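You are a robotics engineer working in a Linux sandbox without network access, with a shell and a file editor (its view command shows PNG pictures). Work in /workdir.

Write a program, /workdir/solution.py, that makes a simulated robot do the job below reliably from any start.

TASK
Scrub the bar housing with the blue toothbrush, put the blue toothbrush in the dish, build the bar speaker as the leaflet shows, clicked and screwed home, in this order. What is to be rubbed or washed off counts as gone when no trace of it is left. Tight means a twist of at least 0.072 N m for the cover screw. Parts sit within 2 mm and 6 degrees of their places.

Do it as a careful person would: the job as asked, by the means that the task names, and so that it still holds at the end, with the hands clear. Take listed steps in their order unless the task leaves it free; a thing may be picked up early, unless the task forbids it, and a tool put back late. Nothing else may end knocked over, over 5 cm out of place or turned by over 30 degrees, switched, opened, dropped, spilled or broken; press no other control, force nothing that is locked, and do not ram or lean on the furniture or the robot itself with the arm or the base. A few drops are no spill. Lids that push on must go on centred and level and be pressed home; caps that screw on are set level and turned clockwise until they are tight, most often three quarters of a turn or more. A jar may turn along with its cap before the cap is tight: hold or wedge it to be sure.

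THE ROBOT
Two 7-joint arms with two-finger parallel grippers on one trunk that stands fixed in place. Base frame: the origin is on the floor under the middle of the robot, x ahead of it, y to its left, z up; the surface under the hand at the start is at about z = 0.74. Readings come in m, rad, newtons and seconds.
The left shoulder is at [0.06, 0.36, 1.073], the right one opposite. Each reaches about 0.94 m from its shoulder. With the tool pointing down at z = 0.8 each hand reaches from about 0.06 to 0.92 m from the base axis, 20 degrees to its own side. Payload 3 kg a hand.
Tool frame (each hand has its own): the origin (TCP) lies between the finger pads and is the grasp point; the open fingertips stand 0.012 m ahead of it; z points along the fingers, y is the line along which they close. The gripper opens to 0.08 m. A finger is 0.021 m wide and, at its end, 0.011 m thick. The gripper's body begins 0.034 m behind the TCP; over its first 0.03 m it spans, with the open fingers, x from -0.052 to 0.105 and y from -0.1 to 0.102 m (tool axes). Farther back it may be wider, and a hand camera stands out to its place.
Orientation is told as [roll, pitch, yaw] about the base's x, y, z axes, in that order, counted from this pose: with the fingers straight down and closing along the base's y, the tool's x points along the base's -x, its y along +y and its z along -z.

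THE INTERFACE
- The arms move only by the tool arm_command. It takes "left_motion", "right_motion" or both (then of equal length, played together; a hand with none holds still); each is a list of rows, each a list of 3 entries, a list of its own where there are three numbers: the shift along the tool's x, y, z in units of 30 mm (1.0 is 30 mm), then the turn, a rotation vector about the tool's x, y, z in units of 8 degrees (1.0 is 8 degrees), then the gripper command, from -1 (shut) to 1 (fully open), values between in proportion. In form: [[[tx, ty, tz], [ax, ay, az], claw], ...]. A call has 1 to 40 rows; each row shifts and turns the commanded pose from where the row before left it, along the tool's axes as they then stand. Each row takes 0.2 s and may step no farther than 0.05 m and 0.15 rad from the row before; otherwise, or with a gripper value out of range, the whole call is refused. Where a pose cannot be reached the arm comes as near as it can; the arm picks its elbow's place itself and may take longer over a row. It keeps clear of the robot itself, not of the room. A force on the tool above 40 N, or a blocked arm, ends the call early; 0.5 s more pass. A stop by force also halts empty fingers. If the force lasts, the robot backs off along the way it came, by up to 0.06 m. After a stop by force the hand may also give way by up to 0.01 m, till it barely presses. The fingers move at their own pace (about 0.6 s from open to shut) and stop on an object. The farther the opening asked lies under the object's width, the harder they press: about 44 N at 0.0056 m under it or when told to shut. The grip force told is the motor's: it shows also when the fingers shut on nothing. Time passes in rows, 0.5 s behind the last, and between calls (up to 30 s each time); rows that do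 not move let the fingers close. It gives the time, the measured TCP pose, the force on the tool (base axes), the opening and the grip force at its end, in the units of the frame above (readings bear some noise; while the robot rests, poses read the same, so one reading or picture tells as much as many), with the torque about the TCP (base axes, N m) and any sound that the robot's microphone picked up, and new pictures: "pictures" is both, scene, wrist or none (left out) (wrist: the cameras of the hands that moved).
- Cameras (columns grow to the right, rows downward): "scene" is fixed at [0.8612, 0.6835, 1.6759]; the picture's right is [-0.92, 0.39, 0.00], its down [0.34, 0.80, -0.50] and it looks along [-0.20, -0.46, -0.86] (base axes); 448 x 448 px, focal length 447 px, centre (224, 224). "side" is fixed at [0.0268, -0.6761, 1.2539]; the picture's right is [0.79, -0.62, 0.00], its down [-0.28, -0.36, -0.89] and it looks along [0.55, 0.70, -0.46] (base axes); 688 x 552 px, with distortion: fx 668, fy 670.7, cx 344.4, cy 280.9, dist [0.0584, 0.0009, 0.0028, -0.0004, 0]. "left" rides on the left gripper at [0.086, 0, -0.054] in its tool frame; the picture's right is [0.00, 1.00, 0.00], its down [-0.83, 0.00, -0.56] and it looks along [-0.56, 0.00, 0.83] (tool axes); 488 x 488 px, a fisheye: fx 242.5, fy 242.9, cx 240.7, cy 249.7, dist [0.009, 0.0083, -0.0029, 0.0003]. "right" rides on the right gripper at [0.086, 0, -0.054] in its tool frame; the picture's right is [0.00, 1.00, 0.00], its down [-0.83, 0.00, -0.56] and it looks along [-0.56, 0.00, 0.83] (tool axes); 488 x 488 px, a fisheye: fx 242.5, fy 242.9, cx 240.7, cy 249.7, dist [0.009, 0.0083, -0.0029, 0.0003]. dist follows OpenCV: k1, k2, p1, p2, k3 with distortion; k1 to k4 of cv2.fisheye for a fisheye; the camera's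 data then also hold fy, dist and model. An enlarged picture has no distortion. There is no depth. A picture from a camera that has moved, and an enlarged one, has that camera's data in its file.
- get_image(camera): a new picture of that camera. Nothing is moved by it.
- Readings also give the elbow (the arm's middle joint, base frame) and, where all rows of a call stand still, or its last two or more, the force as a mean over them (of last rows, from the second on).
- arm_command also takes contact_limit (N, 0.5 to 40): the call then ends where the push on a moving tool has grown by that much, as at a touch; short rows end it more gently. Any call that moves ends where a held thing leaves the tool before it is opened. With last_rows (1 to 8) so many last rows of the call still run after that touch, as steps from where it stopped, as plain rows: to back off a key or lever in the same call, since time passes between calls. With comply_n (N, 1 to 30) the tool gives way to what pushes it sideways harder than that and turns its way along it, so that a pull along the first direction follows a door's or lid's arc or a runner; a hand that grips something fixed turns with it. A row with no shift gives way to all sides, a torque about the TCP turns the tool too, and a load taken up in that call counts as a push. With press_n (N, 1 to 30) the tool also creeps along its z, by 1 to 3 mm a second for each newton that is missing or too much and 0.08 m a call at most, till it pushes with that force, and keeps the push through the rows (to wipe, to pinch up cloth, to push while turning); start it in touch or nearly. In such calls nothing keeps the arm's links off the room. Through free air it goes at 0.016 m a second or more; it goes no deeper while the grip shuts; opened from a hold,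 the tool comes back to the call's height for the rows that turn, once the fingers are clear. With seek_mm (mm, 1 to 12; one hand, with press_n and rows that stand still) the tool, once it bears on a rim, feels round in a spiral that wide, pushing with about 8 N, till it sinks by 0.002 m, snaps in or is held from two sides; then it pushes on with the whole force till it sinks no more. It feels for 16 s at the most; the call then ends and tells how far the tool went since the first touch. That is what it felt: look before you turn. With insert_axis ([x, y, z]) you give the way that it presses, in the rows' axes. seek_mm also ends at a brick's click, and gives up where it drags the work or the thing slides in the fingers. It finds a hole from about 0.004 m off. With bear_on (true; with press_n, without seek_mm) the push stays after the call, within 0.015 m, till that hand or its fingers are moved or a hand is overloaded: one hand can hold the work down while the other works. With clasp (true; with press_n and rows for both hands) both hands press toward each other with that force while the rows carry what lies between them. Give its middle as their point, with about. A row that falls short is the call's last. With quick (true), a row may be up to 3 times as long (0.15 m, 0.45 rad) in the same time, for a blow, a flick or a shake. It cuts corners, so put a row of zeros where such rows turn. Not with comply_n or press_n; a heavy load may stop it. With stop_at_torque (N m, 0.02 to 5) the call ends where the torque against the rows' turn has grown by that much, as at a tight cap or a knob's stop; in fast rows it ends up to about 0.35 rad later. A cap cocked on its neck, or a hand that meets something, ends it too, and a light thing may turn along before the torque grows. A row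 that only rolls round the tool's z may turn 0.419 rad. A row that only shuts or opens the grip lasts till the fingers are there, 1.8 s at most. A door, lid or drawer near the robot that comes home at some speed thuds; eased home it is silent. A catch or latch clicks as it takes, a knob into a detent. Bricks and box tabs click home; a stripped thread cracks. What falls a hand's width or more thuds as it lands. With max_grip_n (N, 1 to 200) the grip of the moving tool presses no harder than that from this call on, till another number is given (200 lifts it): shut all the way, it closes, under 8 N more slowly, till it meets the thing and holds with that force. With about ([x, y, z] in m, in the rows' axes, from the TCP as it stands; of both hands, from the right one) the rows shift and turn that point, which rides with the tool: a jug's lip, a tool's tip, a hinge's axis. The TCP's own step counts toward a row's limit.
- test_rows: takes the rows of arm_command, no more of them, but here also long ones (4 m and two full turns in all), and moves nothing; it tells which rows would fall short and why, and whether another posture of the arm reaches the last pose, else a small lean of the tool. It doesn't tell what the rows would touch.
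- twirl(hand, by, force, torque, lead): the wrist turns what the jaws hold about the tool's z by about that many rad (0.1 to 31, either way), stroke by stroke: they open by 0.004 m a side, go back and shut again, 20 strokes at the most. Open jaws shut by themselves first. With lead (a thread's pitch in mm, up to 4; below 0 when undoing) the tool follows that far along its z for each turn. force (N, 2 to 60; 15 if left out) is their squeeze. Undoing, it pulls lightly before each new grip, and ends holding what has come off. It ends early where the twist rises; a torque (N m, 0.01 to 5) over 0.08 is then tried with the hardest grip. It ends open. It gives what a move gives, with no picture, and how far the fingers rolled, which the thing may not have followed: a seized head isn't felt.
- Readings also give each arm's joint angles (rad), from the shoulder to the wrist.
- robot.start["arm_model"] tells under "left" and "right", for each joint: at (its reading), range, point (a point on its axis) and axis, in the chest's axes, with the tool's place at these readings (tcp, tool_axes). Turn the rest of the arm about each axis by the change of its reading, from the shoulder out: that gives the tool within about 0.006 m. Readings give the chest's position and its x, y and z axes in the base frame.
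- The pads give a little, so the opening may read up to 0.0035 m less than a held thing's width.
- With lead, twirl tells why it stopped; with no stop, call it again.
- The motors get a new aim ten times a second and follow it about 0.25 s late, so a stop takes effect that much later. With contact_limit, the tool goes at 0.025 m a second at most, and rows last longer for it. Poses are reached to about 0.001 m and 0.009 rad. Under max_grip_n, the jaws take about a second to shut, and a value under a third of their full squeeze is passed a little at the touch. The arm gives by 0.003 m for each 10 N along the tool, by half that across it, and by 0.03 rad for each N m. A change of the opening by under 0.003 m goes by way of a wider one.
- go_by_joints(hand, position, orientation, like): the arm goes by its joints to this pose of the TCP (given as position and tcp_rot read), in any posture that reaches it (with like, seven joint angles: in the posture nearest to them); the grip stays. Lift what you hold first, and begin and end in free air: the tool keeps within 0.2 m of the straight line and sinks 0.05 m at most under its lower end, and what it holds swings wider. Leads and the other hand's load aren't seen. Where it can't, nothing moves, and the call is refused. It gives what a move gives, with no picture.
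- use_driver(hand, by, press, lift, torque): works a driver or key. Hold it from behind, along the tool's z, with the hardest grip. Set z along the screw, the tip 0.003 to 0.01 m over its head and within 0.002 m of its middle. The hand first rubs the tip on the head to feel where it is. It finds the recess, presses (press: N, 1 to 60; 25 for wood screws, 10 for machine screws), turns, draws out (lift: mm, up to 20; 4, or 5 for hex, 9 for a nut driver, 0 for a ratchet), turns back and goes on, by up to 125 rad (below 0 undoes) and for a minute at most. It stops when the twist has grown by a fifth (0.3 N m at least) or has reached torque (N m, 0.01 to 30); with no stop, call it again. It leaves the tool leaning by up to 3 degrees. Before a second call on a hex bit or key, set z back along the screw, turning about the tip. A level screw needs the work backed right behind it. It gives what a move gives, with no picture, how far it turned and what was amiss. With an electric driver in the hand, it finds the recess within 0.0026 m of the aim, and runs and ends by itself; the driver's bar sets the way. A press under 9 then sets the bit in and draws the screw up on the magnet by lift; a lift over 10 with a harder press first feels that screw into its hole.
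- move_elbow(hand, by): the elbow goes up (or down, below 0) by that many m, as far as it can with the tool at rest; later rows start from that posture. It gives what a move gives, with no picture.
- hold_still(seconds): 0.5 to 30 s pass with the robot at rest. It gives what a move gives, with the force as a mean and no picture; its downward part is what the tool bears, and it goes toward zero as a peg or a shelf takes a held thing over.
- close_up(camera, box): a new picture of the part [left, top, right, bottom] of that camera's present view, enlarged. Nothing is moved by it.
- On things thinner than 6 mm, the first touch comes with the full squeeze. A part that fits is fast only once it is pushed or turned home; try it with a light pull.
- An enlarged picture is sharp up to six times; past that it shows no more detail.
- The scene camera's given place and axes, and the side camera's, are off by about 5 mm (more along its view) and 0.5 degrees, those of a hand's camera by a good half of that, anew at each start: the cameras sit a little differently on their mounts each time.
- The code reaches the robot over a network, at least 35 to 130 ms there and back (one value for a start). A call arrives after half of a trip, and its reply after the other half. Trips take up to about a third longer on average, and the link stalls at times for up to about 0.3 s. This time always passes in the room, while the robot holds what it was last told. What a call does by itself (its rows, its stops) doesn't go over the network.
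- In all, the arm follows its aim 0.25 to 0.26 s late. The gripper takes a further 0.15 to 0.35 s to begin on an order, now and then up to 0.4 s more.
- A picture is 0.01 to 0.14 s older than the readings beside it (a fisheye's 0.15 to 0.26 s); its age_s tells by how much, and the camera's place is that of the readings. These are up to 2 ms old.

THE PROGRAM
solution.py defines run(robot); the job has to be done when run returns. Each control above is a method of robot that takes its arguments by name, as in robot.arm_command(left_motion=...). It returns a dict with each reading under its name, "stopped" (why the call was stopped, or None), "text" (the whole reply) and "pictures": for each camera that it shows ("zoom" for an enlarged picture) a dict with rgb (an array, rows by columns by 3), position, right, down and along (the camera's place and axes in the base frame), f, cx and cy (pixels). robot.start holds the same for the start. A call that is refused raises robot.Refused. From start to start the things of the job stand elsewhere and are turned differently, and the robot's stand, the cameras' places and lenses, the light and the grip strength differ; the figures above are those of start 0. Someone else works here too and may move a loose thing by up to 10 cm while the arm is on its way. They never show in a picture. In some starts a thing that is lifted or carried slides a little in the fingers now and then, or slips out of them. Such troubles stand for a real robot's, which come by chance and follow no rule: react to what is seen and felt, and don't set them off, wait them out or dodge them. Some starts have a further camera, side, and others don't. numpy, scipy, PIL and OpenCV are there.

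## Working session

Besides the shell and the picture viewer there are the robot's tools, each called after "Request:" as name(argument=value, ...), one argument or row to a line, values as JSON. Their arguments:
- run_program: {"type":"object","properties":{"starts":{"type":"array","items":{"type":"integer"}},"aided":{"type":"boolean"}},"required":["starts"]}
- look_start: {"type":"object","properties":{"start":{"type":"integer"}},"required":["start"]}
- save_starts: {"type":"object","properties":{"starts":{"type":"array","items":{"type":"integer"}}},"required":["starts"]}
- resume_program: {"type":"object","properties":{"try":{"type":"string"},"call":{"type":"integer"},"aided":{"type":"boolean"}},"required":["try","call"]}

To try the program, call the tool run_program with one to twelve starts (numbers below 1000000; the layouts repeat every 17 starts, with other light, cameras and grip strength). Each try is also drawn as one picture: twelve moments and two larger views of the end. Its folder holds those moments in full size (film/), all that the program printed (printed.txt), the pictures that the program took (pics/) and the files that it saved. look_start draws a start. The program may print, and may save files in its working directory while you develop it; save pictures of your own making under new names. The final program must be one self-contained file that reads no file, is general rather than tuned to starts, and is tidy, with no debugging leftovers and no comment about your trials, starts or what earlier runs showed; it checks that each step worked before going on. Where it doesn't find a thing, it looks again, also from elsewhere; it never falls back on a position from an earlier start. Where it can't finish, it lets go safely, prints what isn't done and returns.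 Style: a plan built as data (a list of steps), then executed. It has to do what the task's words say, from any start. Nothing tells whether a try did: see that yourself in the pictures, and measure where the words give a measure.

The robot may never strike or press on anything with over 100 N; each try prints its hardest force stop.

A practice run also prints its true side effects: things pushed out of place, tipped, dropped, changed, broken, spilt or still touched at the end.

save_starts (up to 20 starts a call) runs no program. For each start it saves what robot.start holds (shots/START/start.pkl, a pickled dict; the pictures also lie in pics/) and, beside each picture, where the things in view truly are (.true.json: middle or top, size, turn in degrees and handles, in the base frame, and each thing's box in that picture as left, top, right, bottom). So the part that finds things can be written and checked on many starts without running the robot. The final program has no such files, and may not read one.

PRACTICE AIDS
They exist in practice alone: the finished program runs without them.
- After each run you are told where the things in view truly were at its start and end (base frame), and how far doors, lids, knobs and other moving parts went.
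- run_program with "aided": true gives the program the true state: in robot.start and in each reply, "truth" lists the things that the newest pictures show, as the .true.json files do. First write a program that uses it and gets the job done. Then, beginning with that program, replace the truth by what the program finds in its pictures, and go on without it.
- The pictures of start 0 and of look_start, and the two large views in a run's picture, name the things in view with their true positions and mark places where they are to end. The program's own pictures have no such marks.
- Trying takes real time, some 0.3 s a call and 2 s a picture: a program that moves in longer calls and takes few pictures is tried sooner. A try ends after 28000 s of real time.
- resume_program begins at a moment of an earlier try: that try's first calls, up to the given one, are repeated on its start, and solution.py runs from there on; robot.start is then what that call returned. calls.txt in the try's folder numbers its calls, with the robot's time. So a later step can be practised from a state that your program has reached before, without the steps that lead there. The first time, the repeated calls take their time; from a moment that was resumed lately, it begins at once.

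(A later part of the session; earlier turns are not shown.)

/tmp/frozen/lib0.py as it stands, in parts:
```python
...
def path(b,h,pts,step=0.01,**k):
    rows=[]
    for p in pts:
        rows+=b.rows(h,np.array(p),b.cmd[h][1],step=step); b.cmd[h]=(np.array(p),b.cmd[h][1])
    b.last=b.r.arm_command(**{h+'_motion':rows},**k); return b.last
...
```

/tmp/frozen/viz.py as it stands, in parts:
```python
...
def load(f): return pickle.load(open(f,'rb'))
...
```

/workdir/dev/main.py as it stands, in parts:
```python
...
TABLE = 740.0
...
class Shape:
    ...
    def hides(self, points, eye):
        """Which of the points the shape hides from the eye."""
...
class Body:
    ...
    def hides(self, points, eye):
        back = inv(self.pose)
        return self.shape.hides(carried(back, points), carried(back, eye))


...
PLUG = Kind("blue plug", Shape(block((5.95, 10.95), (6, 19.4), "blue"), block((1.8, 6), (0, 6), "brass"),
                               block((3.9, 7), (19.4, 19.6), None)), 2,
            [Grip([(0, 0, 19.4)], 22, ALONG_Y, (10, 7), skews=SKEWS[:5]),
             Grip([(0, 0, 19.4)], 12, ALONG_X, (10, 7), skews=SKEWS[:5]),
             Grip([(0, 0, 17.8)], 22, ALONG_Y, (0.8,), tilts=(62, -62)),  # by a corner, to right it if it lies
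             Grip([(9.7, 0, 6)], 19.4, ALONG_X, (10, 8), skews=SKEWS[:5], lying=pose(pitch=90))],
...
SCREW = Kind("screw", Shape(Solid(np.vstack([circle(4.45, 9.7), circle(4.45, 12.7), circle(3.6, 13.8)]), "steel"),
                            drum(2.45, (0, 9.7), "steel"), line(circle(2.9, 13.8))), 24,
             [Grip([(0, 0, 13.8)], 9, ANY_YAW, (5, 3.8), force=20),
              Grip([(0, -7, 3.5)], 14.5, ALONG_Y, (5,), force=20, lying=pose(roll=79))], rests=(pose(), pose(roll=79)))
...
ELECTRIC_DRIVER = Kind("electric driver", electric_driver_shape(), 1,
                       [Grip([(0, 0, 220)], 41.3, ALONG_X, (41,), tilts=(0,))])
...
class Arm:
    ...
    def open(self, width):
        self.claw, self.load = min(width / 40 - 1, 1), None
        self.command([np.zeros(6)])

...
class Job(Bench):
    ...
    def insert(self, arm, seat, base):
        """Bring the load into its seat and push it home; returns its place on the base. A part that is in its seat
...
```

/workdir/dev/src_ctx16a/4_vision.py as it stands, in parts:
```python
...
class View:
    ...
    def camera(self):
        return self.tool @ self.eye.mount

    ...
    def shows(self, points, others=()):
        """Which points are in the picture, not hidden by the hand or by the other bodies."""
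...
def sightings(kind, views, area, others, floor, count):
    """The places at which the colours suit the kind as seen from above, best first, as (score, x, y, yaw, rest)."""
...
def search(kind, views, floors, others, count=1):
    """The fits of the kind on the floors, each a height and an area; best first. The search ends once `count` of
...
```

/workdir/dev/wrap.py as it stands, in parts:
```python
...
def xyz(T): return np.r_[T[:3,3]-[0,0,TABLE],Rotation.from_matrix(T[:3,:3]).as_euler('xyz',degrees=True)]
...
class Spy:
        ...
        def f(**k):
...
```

View /tmp/a.png

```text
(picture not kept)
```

```bash
cd /workdir; sed -n 150,444p src/4_vision.py
```

```text
        total = np.zeros(len(poses))
        for colour in set(colours) - {""}:
            total += sample(self.colour_map(colour), self.pixels(poses, points[kept[colours == colour]])).sum(1)
        return total, (colours != "").sum()


def doubled(directions):
    x, y = directions.T
    return np.c_[x * x - y * y, 2 * x * y]


@dataclass
class Guess:
    """Where a body may be: near its pose, shifted along and turned about the axes of `pivot` by about `spread`."""
    body: Body
    spread: tuple
    pivot: np.ndarray = None
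    odds: float = 1.0  # below 1 for an unusual way to lie
    floor: float = 0.0  # no corner can be lower

    def __post_init__(self):
        self.spread = np.array(self.spread, float)
        if self.pivot is None:
            self.pivot = frame(self.body.middle)

    def poses(self, changes):
        return self.pivot @ nudged(np.eye(4), changes) @ inv(self.pivot) @ self.body.pose


@dataclass(eq=False)
class Fit:
    """A measured body; `edges` and `colour` tell from 0 to 1 how well the pictures bear it out."""
    body: Body
    edges: float = 0.0
    colour: float = 0.0
    seen: float = 0.0
    odds: float = 1.0

    @property
    def quality(self):
        return self.edges * (0.3 + 0.7 * self.colour) * self.odds

    @property
    def good(self):
        return self.seen > 60 and self.quality > self.body.kind.least


def scan(guess, views, others, centre=np.zeros(6), share=2.0, count=500):
    """Try many changes within that share of the guess's spread; returns the best score and change, and their step."""
    travel = share * guess.spread * np.r_[1, 1, 1, [np.radians(guess.body.shape.radius)] * 3]
    step = 0.6 * max(np.prod(1 + 1.5 * travel) / count, 1) ** (1 / max((travel > 1).sum(), 1))
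    changes = centre + ((lots(count, 6) + 0.5) % 1 * 2 - 1) * share * guess.spread
    poses = guess.poses(changes)
    body = replace(guess.body, pose=poses[0])
    edges, colours, lengths, skin = np.zeros(count), np.zeros(count), 1e-6, 1e-6
    for view in views:
        scale = min(view.project(body.middle)[1], 15)
        points, directions, weights = view.outline(body, others, np.clip(body.shape.radius * scale / 10, 4, 20))
        if len(points):
            across = view.crossings(carried(body.pose, points), directions @ body.pose[:3, :3].T)[2]
            found = sample(view.edge_map(max(round(step * scale), 1)), view.pixels(poses, points)).reshape(count, -1)
            edges, lengths = edges + found @ (doubled(across) * weights[:, None]).ravel(), lengths + weights.sum()
            total, samples = view.colour_match(body, poses, others)
            colours, skin = colours + total, skin + samples
    scores = edges / lengths + 0.5 * colours / skin
    return scores.max(), changes[scores.argmax()], step


def refine(guess, views, others, change=np.zeros(6), window=1.0, eye=None):
    """Draw the body's edges onto the pictures' edges. With `eye`, that camera's mount is corrected as well."""
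    spreads = np.r_[guess.spread, MOUNT_SPREAD if eye else np.zeros(6)] + 1e-4
    state, mount = np.r_[change, np.zeros(6)], eye and eye.mount
    for step, share in enumerate([1, 1, 0.7, 0.5, 0.35, 0.25, 0.25]):
        body = replace(guess.body, pose=guess.poses(state[:6]))
        if step in (0, 3):
            outlines = [(view, *view.outline(body, others)) for view in views]
        rows = [edge_equations(view, body, guess.pivot, *outline, window * share)
                for view, *outline in outlines if len(outline[0])]
        if not rows:
            return Fit(body)
        jacobian, misses, strengths, lengths, blurs = map(np.concatenate, zip(*rows))
        delta = np.zeros(12)
        for _ in range(4):
            left = misses - jacobian @ delta
            weights = strengths * lengths / 40 / blurs ** 2 / (1 + (left / np.maximum(blurs, window * share / 2)) ** 2)
            delta = np.linalg.solve((jacobian.T * weights) @ jacobian + np.diag(spreads ** -2),
                                    (jacobian.T * weights) @ misses - state / spreads ** 2)
        state = state + delta
        if eye:
            eye.mount = mount @ nudged(np.eye(4), state[6:])
    body = replace(guess.body, pose=guess.poses(state[:6]))
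    support = strengths * np.exp(-((misses - jacobian @ delta) / blurs) ** 2 / 8)
    totals, samples = zip(*[view.colour_match(body, body.pose[None], others) for view in views])
    return Fit(body, support @ lengths / lengths.sum(), (sum(totals)[0] + 2) / (sum(samples) + 3), lengths.sum())


def edge_equations(view, body, pivot, points, directions, lengths, window):
    """How far each edge sample misses its edge, in mm, and how changes of the body and the camera alter that."""
    points = carried(body.pose, points)
    pixels, scale, across = view.crossings(points, directions @ body.pose[:3, :3].T)
    offsets, strengths = view.nearest_edges(pixels, across, max(window * np.median(scale), 1.2))
    camera = view.camera
    pull = np.c_[across, -((pixels - view.centre) * across).sum(1) / view.focal] @ camera[:3, :3].T
    columns = []
    for about, sign in ((pivot, 1), (camera, -1)):
        local = sign * pull @ about[:3, :3]
        columns += [local, np.radians(np.cross(carried(inv(about), points), local))]
    return np.hstack(columns), offsets / scale, strengths, lengths, np.hypot(0.5 / scale, 0.15)


def measure(guesses, views, others, tries=3):
    """The best fit among the likeliest of some guesses, each narrowed down from coarse to fine."""
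    fits = [Fit(guesses[0].body)]
    scans = [(scan(guess, views, others), guess) for guess in guesses]
    scans.sort(key=lambda entry: -entry[0][0] * entry[1].odds)
    for (_, change, step), guess in scans[:tries]:
        for share in (1, 0.5, 0.25, 0.12):
            if step > 1.2:
                _, change, step = scan(guess, views, others, change, share)
        fit = refine(guess, views, others, change, 1.5 * step)
        sunk = max(guess.floor - fit.body.corners[:, 2].min(), 0)
        fits.append(replace(fit, odds=guess.odds / (1 + (sunk / 2) ** 2)))
    return max(fits, key=lambda fit: fit.quality)


def fit_mount(body, views, others):
    """Measure a body on the table, and with it where the camera of the views sits; returns the fit and the mount."""
    eye, equations, results = views[0].eye, [], []
    eye.mount = MOUNT
    for view in views:
        point = carried(view.camera, (0, 0, 180))
        seen = measure([Guess(body, (3.5, 3.5, 4, 0, 0, 0.7), frame(point))], [view], others).body
        equations.append(np.c_[-view.camera[:3, :3], np.eye(3)[:, :2], np.radians(np.cross(UP, point - body.middle)),
                               carried(seen.pose @ inv(body.pose), point) - point])
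    for system in map(np.vstack, combinations(equations, len(views) - 1)):
        *shift, x, y, yaw = np.linalg.lstsq(system[:, :-1], system[:, -1], rcond=None)[0]
        eye.mount, fit = MOUNT @ frame(shift), Fit(replace(body, pose=nudged(body.pose, (x, y, 0, 0, 0, yaw))))
        for window in (2, 1):
            fit = refine(Guess(fit.body, (3, 3, 0, 0, 0, 1)), views, others, window=window, eye=eye)
        results.append((fit, eye.mount))
    return max(results, key=lambda result: result[0].edges)


def mosaic(views, colours, grid, height, others, floor=TABLE):
    """How well each cell at this height suits each colour in the views that see it best; and which cells are seen.
    A cell counts as unseen where the hand or one of the other bodies is on its line of sight to the floor."""
    coarse = Grid(grid.low, grid.low + np.subtract(grid.size, 1) * grid.cell, max(grid.cell, 5)).places(height)
    sums, total = {colour: np.zeros(grid.size, np.float32) for colour in colours}, np.zeros(grid.size, np.float32)
    stretch = np.diag([grid.cell / max(grid.cell, 5)] * 2 + [1])
    for view in views:
        eye = view.camera[:3, 3]
        points = eye + (coarse - eye) * (eye[2] - floor - 1) / (eye[2] - height)
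        clear = cv2.erode(view.shows(points.reshape(-1, 3)).reshape(coarse.shape[:2]).astype(np.uint8), None) > 0
        clear[clear] = view.shows(points[clear], others)
        if not clear.any():
            continue
        weights = clear * unit(eye - points)[..., 2] ** 6 * view.project(points)[1] ** 2
        plane = np.array([[0, grid.cell, grid.low[0]], [grid.cell, 0, grid.low[1]], [0, 0, height], [0, 0, 1]])
        weights = warped(weights.astype(np.float32), stretch, grid)
        weights *= warped(np.ones(view.rgb.shape[:2], np.float32), view.projection @ plane, grid) > 0.99
        total += weights
        for colour in colours:
            sums[colour] += weights * warped(view.colour_map(colour), view.projection @ plane, grid)
    return {colour: sums[colour] / (total + 1e-6) for colour in colours}, total > 1e-4


def warped(image, to_image, grid):
    return cv2.warpPerspective(image, to_image, grid.size[::-1], flags=cv2.INTER_LINEAR | cv2.WARP_INVERSE_MAP)


def resting(kind, rest):
    """The pose in which the kind lies so on z = 0, with its middle over the origin."""
    turned = Body(kind, rest)
    return frame(-np.r_[turned.middle[:2], turned.corners[:, 2].min()]) @ rest


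def spins(kind, rest):
    """Whether the kind, lying so, is the same at any yaw."""
    return kind.turns == 24 and abs(rest[2, 2]) > 0.99


def sightings(kind, views, area, others, floor, count):
    """The places at which the colours suit the kind as seen from above, best first, as (score, x, y, yaw, rest)."""
    size = kind.shape.radius
    grid = Grid(area[0] - size - 8, area[1] + size + 8, max(1.0, size / 30))
    within = ((grid.places()[..., :2] > area[0]) & (grid.places()[..., :2] < area[1])).all(-1)
    relief = Relief(others, grid)
    taken = (relief.under(grid.places(), 2.5) > floor + 1.2) | (relief.heights < floor - 3)
    tall = [body for body in others if body.corners[:, 2].max() > floor + 10]
    found = []
    for rest in kind.rests:
        span = (-kind.swing, kind.swing) if kind.swing else (0, 180 if kind.turns == 2 else 360)
        yaws = [0] if spins(kind, rest) else np.arange(*span, np.clip(700 / size, 3, 30))
        patch = around((0, 0), grid.cell * np.ceil((size + 6) / grid.cell + 2), grid.cell)
        tops = [Relief([Body(kind, pose(yaw=yaw) @ resting(kind, rest))], patch, 0) for yaw in yaws]
        for top in tops:
            top.colours[top.heights > 80] = ""
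        colours, counts = np.unique(tops[0].colours[tops[0].colours != ""], return_counts=True)
        key = colours[counts.argmax()]
        height = floor + 0.8 * tops[0].heights[tops[0].colours == key].mean()
        maps, seen = mosaic(views, colours, grid, height, tall, floor)
        blobs = cv2.connectedComponents(((maps[key] > 0.5) | ~seen).astype(np.uint8))[1]
        too_big = (np.bincount(blobs.ravel())[blobs] > 5 * counts.sum()) & (blobs > 0) & (size < 60)
        maps = {colour: maps[colour] * ~taken * np.float32(1 - 0.5 * too_big) for colour in colours}
        best, best_yaw = np.zeros((2, *grid.size), np.float32)
        for yaw, top in zip(yaws, tops):
            inside = (top.heights > 0).astype(np.uint8)
            ring = cv2.dilate(inside, patch.disc(4 + 2 * grid.cell)) - cv2.dilate(inside, patch.disc(grid.cell))
            kernels = {colour: (top.colours == colour) / counts.sum() for colour in colours}
            kernels[key] = kernels[key] - 0.8 * ring / ring.sum()
            score = within * sum(cv2.filter2D(maps[colour], -1, np.float32(kernels[colour])) for colour in colours)
            best, best_yaw = np.maximum(score, best), np.where(score > best, np.float32(yaw), best_yaw)
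        for _ in range(count):
            cell = np.unravel_index(best.argmax(), best.shape)
            if best[cell] < 0.1:
                break
            found.append((best[cell], *(grid.low + np.array(cell) * grid.cell), best_yaw[cell], rest))
            cv2.circle(best, cell[::-1], int(0.7 * size / grid.cell), 0, -1)
    found.sort(key=lambda entry: -entry[0])
    return [entry for k, entry in enumerate(found)
            if all(norm(np.subtract(entry[1:3], better[1:3])) > 0.3 * size for better in found[:k])]


def ways_to_lie(body, floor, loose, turn):
    """Guesses for a body whose place from above is about known: flat on the floor, or raised and leaning."""
    kind, guesses = body.kind, []
    rest = min(kind.rests, key=lambda rest: angle_between(rest[2, :3], body.pose[2, :3]))
    odds = 1.0 if rest is kind.rests[0] else 0.9
    turn = 0 if spins(kind, rest) else turn
    for level, play, tilt, chance in [(0, 0.1, 0.1, 1), (9, 3, 0.7, 0.93), (2, 2, 9, 0.88)][:3 if kind.grips else 1]:
        start = levelled(body.pose, rest[2, :3]) if tilt < 5 else body.pose
        start = frame(np.r_[body.middle[:2] - Body(kind, start).middle[:2],
                            floor + level - Body(kind, start).corners[:, 2].min()]) @ start
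        guesses.append(Guess(Body(kind, start), (loose, loose, play, tilt, tilt, turn), None, odds * chance,
                             floor + (level > 5) * 5))
    return guesses


def other_rests(body, floor):
    """Guesses for all the ways in which a small body may lie at its place, if it has several."""
    kind = body.kind
    return [Guess(Body(kind, pose(*body.middle[:2], floor, yaw=yaw) @ resting(kind, rest)),
                  (1.5, 1.5, 0.1, 0.1, 0.1, 0) if spins(kind, rest) else (1.5, 1.5, 0.3, 1.5, 1.5, 9),
                  odds=1.0 if rest is kind.rests[0] else 0.9)
            for rest in kind.rests if len(kind.rests) > 1 for yaw in ([0] if spins(kind, rest) else range(0, 360, 30))]


def levelled(start, axis):
    """The pose turned by the least that brings this axis of its own upright."""
    turn = Rotation.align_vectors([UP], [start[:3, :3] @ axis])[0]
    return frame(start[:3, 3], turn.as_matrix() @ start[:3, :3])


def best_views(views, body, others, count=3):
    """The views that show most of the body, and most clearly."""
    points = carried(body.pose, body.shape.skin[0][::10])
    worth = [view.shows(points, [other for other in others if other.middle[2] > body.middle[2] + 10]).mean() ** 2
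             * view.project(body.middle)[1] for view in views]
    return [views[k] for k in np.argsort(worth)[::-1][:count] if worth[k] > 0.02 * max(worth)]


def search(kind, views, floors, others, count=1):
    """The fits of the kind on the floors, each a height and an area; best first. The search ends once `count` of
    them are beyond doubt."""
    fits, size = [], kind.shape.radius
    places = [(*place, floor) for floor, area in floors
              for place in sightings(kind, views, area, others, floor, count + 5)]
    for score, x, y, yaw, rest, floor in sorted(places, key=lambda place: -place[0]):
        sure = [fit for fit in fits if fit.quality > kind.least + 0.15]
        if len(sure) >= count and all(norm(fit.body.middle[:2] - (x, y)) > size for fit in sure):
            continue
        flips = [0] if kind.turns == 2 or kind.swing or kind.lookalikes or spins(kind, rest) else [0, 180]
        starts = [Body(kind, pose(x, y, floor, yaw=yaw + flip) @ resting(kind, rest)) for flip in flips]
        loose = 1 + size / 40 + np.ptp(starts[0].corners[:, 2]) / 12
        guesses = [guess for start in starts for guess in ways_to_lie(start, floor, loose, np.clip(400 / size, 3, 12))]
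        chosen = best_views(views, starts[0], others, 3 if size < 80 else 6)
        fit = measure(guesses + other_rests(starts[0], floor), chosen, others, tries=5)
        if kind.lookalikes:
            turned = [Guess(Body(kind, fit.body.pose @ pose(yaw=yaw)), (0.2, 0.2, 0.1, 0.1, 0.1, 6), odds=fit.odds)
                      for yaw in kind.lookalikes]
            fit = measure(turned, chosen, others, len(turned))
        fit.body.views, fit.odds = tuple(chosen), fit.odds * min(1, 0.5 + 0.7 * score)
        rivals = [other for other in fits if norm(other.body.middle - fit.body.middle) < max(size, 12)]
        if fit.seen > 60 and all(fit.quality > other.quality for other in rivals):
            fits = [other for other in fits if other not in rivals] + [fit]
    return sorted(fits, key=lambda fit: -fit.quality)


def mat_area(views, area):
    """The corners of the level rectangle that the mat covers within the area."""
    grid = Grid(*area, 3)
    mat = cv2.morphologyEx((mosaic(views, ["mat"], grid, TABLE, [])[0]["mat"] > 0.8).astype(np.uint8),
                           cv2.MORPH_OPEN, grid.disc(9))
    cells = [np.flatnonzero(mat.sum(axis) > 0.2 * mat.sum(axis).max())[[0, -1]] for axis in (1, 0)]
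    return grid.low + np.transpose(cells) * grid.cell + [[2], [-2]]
```

```bash
cd /workdir; export OMP_NUM_THREADS=1; sed -n 60,148p src/4_vision.py; cat > /tmp/t4.py <<'E'
import sys; sys.path.insert(0,'/workdir/dev')
import wrap; from wrap import *
cases=[(62,10,PLUG,48,(912,-335)),(62,10,PLUG,59,(895,-355)),(62,10,PLUG,70,(888,-394)),(62,10,PLUG,81,(888,-394)),(48,19,SCREW,36,(825,-335)),(48,22,SCREW,80,(823,-357)),(48,22,SCREW,93,(823,-357)),(48,22,SCREW,109,(828,-380))]
for s,st,kind,n,p in cases:
    d=f'/workdir/runs/068_start{s}'; job=pickle.load(open(f'{d}/s{st:02d}.pkl','rb'))[0]; v=pickle.load(open(f'{d}/v/v{n:03d}.pkl','rb'))
    oth=[b for b in job.bodies if b.kind not in (kind,ELECTRIC_DRIVER)]
    area=np.array(p)+[[-45],[45]]
    t=time.time(); fs=search(kind,[v],[(TABLE,area)],oth)
    pts=np.r_[p,TABLE+1][None].astype(float)
    print(s,n,v.shows(pts),v.shows(pts,oth),[b.kind.name for b in oth if b.hides(pts,v.camera[:3,3]).any()],[np.round(x[:3],2).tolist() for x in sightings(kind,[v],area,oth,TABLE,3)[:2]],*['| %s e%.2f c%.2f q%.2f'%(xyz(f.body.pose),f.edges,f.colour,f.quality) for f in fs[:1]],'%.1f'%(time.time()-t))
E
python3 /tmp/t4.py
```

```text
    def projection(self):
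        (u, v), f = self.centre, self.focal
        return np.array([[f, 0, u, 0], [0, f, v, 0], [0, 0, 1, 0]]) @ inv(self.camera)

    def pixels(self, poses, points):
        """The pixels of a body's points, for each of many poses."""
        rows = (self.projection @ poses).swapaxes(0, 1).reshape(-1, 4).astype(np.float32)
        u, v, depth = (rows @ np.c_[points, np.ones(len(points))].T.astype(np.float32)).reshape(3, len(poses), -1)
        return np.stack([u / depth, v / depth], -1)

    def project(self, points):
        """The pixels of the points, and the picture's scale there in pixels per mm."""
        local = carried(inv(self.camera), points)
        scale = self.focal / np.maximum(local[..., 2], 1)
        return local[..., :2] * scale[..., None] + self.centre, scale

    def shows(self, points, others=()):
        """Which points are in the picture, not hidden by the hand or by the other bodies."""
        pixels = self.project(points)[0]
        seen = ((pixels > 3) & (pixels < self.size - 4)).all(1)
        if seen.any():
            eye, bodies = self.camera[:3, 3], [*self.hand, *others]
            rays, offsets = unit(points[seen] - eye), np.array([body.middle for body in bodies]) - eye
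            axis, sizes = rays.mean(0), np.array([body.shape.radius for body in bodies]) / norm(offsets, axis=1)
            aside = angle_between(offsets, axis) - np.where(sizes < 1, np.degrees(np.arcsin(np.minimum(sizes, 1))), 180)
            for k in np.flatnonzero(aside < angle_between(rays, axis).max()):
                seen[seen] = ~bodies[k].hides(points[seen], eye)
        return seen

    @property
    @lru_cache(4)
    def tint(self):
        return tints(blurred(self.rgb, 1.0)) - np.float32(self.eye.mat)

    @property
    @lru_cache(8)
    def slopes(self):
        """Per pixel: the squared colour gradient, in units of a faint edge, as a vector of twice its angle."""
        smooth = blurred(self.rgb, 1.1)
        across, down = np.gradient(smooth, axis=1), np.gradient(smooth, axis=0)
        slopes = np.stack([(across ** 2 - down ** 2).sum(2), 2 * (across * down).sum(2)], -1)
        slopes /= blurred(smooth.mean(2), 2)[..., None] + 30
        return slopes / (12 * np.quantile(norm(slopes, axis=2), 0.35) + 0.03)

    @lru_cache(12)
    def edge_map(self, sigma):
        size = np.hypot(self.slopes[..., :1], self.slopes[..., 1:])
        return blurred(self.slopes / (size + 2 * np.sqrt(size) + 1e-6), sigma) * max(sigma / 2, 1)

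    @lru_cache(26)
    def colour_map(self, colour):
        return likeness(self.tint, colour)

    def outline(self, body, others, spacing=5):
        """The body's edge samples that this view shows: points, directions, and lengths in pixels."""
        points, directions, left, right, lengths, crease, lot = body.shape.edges
        to_eye = carried(inv(body.pose), self.camera[:3, 3]) - points
        front, back = (to_eye * left).sum(1) > 0, (to_eye * right).sum(1) > 0
        placed = carried(body.pose, points)
        pixels, scale = self.project(placed)
        lengths = lengths * scale * norm(np.cross(unit(to_eye), directions), axis=1)
        kept = np.flatnonzero(((front != back) | (front & crease)) & (lot < lengths / spacing))
        kept = kept[self.shows(placed[kept], [body, *others])]
        return points[kept], directions[kept], np.maximum(lengths[kept], spacing)

    def crossings(self, points, directions):
        """Pixels and scale of edge samples, and the direction across the edge in the picture."""
        pixels, scale = self.project(points)
        along = unit(self.project(points + 0.1 * directions)[0] - pixels)
        return pixels, scale, along[:, ::-1] * (1, -1)

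    def nearest_edges(self, pixels, across, window):
        """The offset of the likeliest edge across each sample, in pixels, and its strength from 0 to 1."""
        steps = np.arange(-np.ceil(2.5 * window) - 1, np.ceil(2.5 * window) + 2)
        slopes = sample(self.slopes, pixels[:, None] + across[:, None] * steps[:, None])
        profile = np.sqrt(np.maximum((slopes * doubled(across)[:, None]).sum(-1), 0))
        before, here, after = profile[:, :-2], profile[:, 1:-1], profile[:, 2:]
        strength = here ** 2 / (here ** 2 + here + 1) * ((here >= before) & (here >= after))
        offsets = steps[1:-1] + (after - before) / np.maximum(4 * here - 2 * before - 2 * after, 1e-6)
        best = np.arange(len(pixels)), (strength * np.exp(-(steps[1:-1] / window) ** 2 / 2)).argmax(1)
        return np.where(strength[best] > 0, offsets[best], 0), strength[best]

    def colour_match(self, body, poses, others):
        """Per pose, the summed likeness of the skin samples that this view shows; and how many those are."""
        points, normals, owner = body.shape.skin
        placed = carried(body.pose, points)
        facing = (unit(self.camera[:3, 3] - placed) * (normals @ body.pose[:3, :3].T)).sum(1)
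        kept = np.flatnonzero(facing > np.maximum(2 * lots(len(points), 4)[:, 3], 0.2))
        kept = kept[self.shows(placed[kept], [body, *others])]
62 48 [ True] [ True] [] [[0.69, 903.27, -334.73], [0.68, 914.27, -339.73]] | [ 911.9 -338.9   -0.1    0.3    0.1 -155.4] e0.76 c0.94 q0.71 4.8
62 59 [ True] [ True] [] [[0.95, 902.27, -350.73], [0.89, 896.27, -349.73]] | [ 892.3 -354.6    5.8    6.8   89.2   33.4] e0.72 c0.94 q0.62 6.7
62 70 [ True] [ True] [] [[0.94, 895.27, -388.73], [0.49, 893.27, -394.73]] | [ 887.2 -394.6    5.9   -4.    89.5   32.3] e0.76 c0.94 q0.66 6.6
62 81 [ True] [ True] [] [[0.91, 895.27, -388.73], [0.87, 894.27, -393.73]] | [ 886.9 -394.4    5.9  -15.1   89.2   21.1] e0.79 c0.93 q0.67 6.4
48 36 [ True] [ True] [] [[0.72, 837.2, -336.8], [0.48, 840.2, -341.8]] | [ 830.7 -334.1    2.5   79.     0.    65.9] e0.58 c0.79 q0.45 2.6
48 80 [ True] [ True] [] [[0.64, 827.2, -364.8], [0.39, 823.2, -360.8]] | [ 822.9 -357.4    2.5   79.2    0.    36. ] e0.59 c0.81 q0.43 3.1
48 93 [ True] [ True] [] [[0.66, 826.2, -362.8], [0.43, 828.2, -367.8]] | [ 822.7 -357.4    2.5   79.3    0.    37.1] e0.62 c0.81 q0.46 2.5
48 109 [ True] [ True] [] [[0.73, 836.2, -392.8], [0.51, 839.2, -397.8]] | [ 830.4 -388.4    4.2   76.2   -0.3   57.5] e0.66 c0.78 q0.45 2.9
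```

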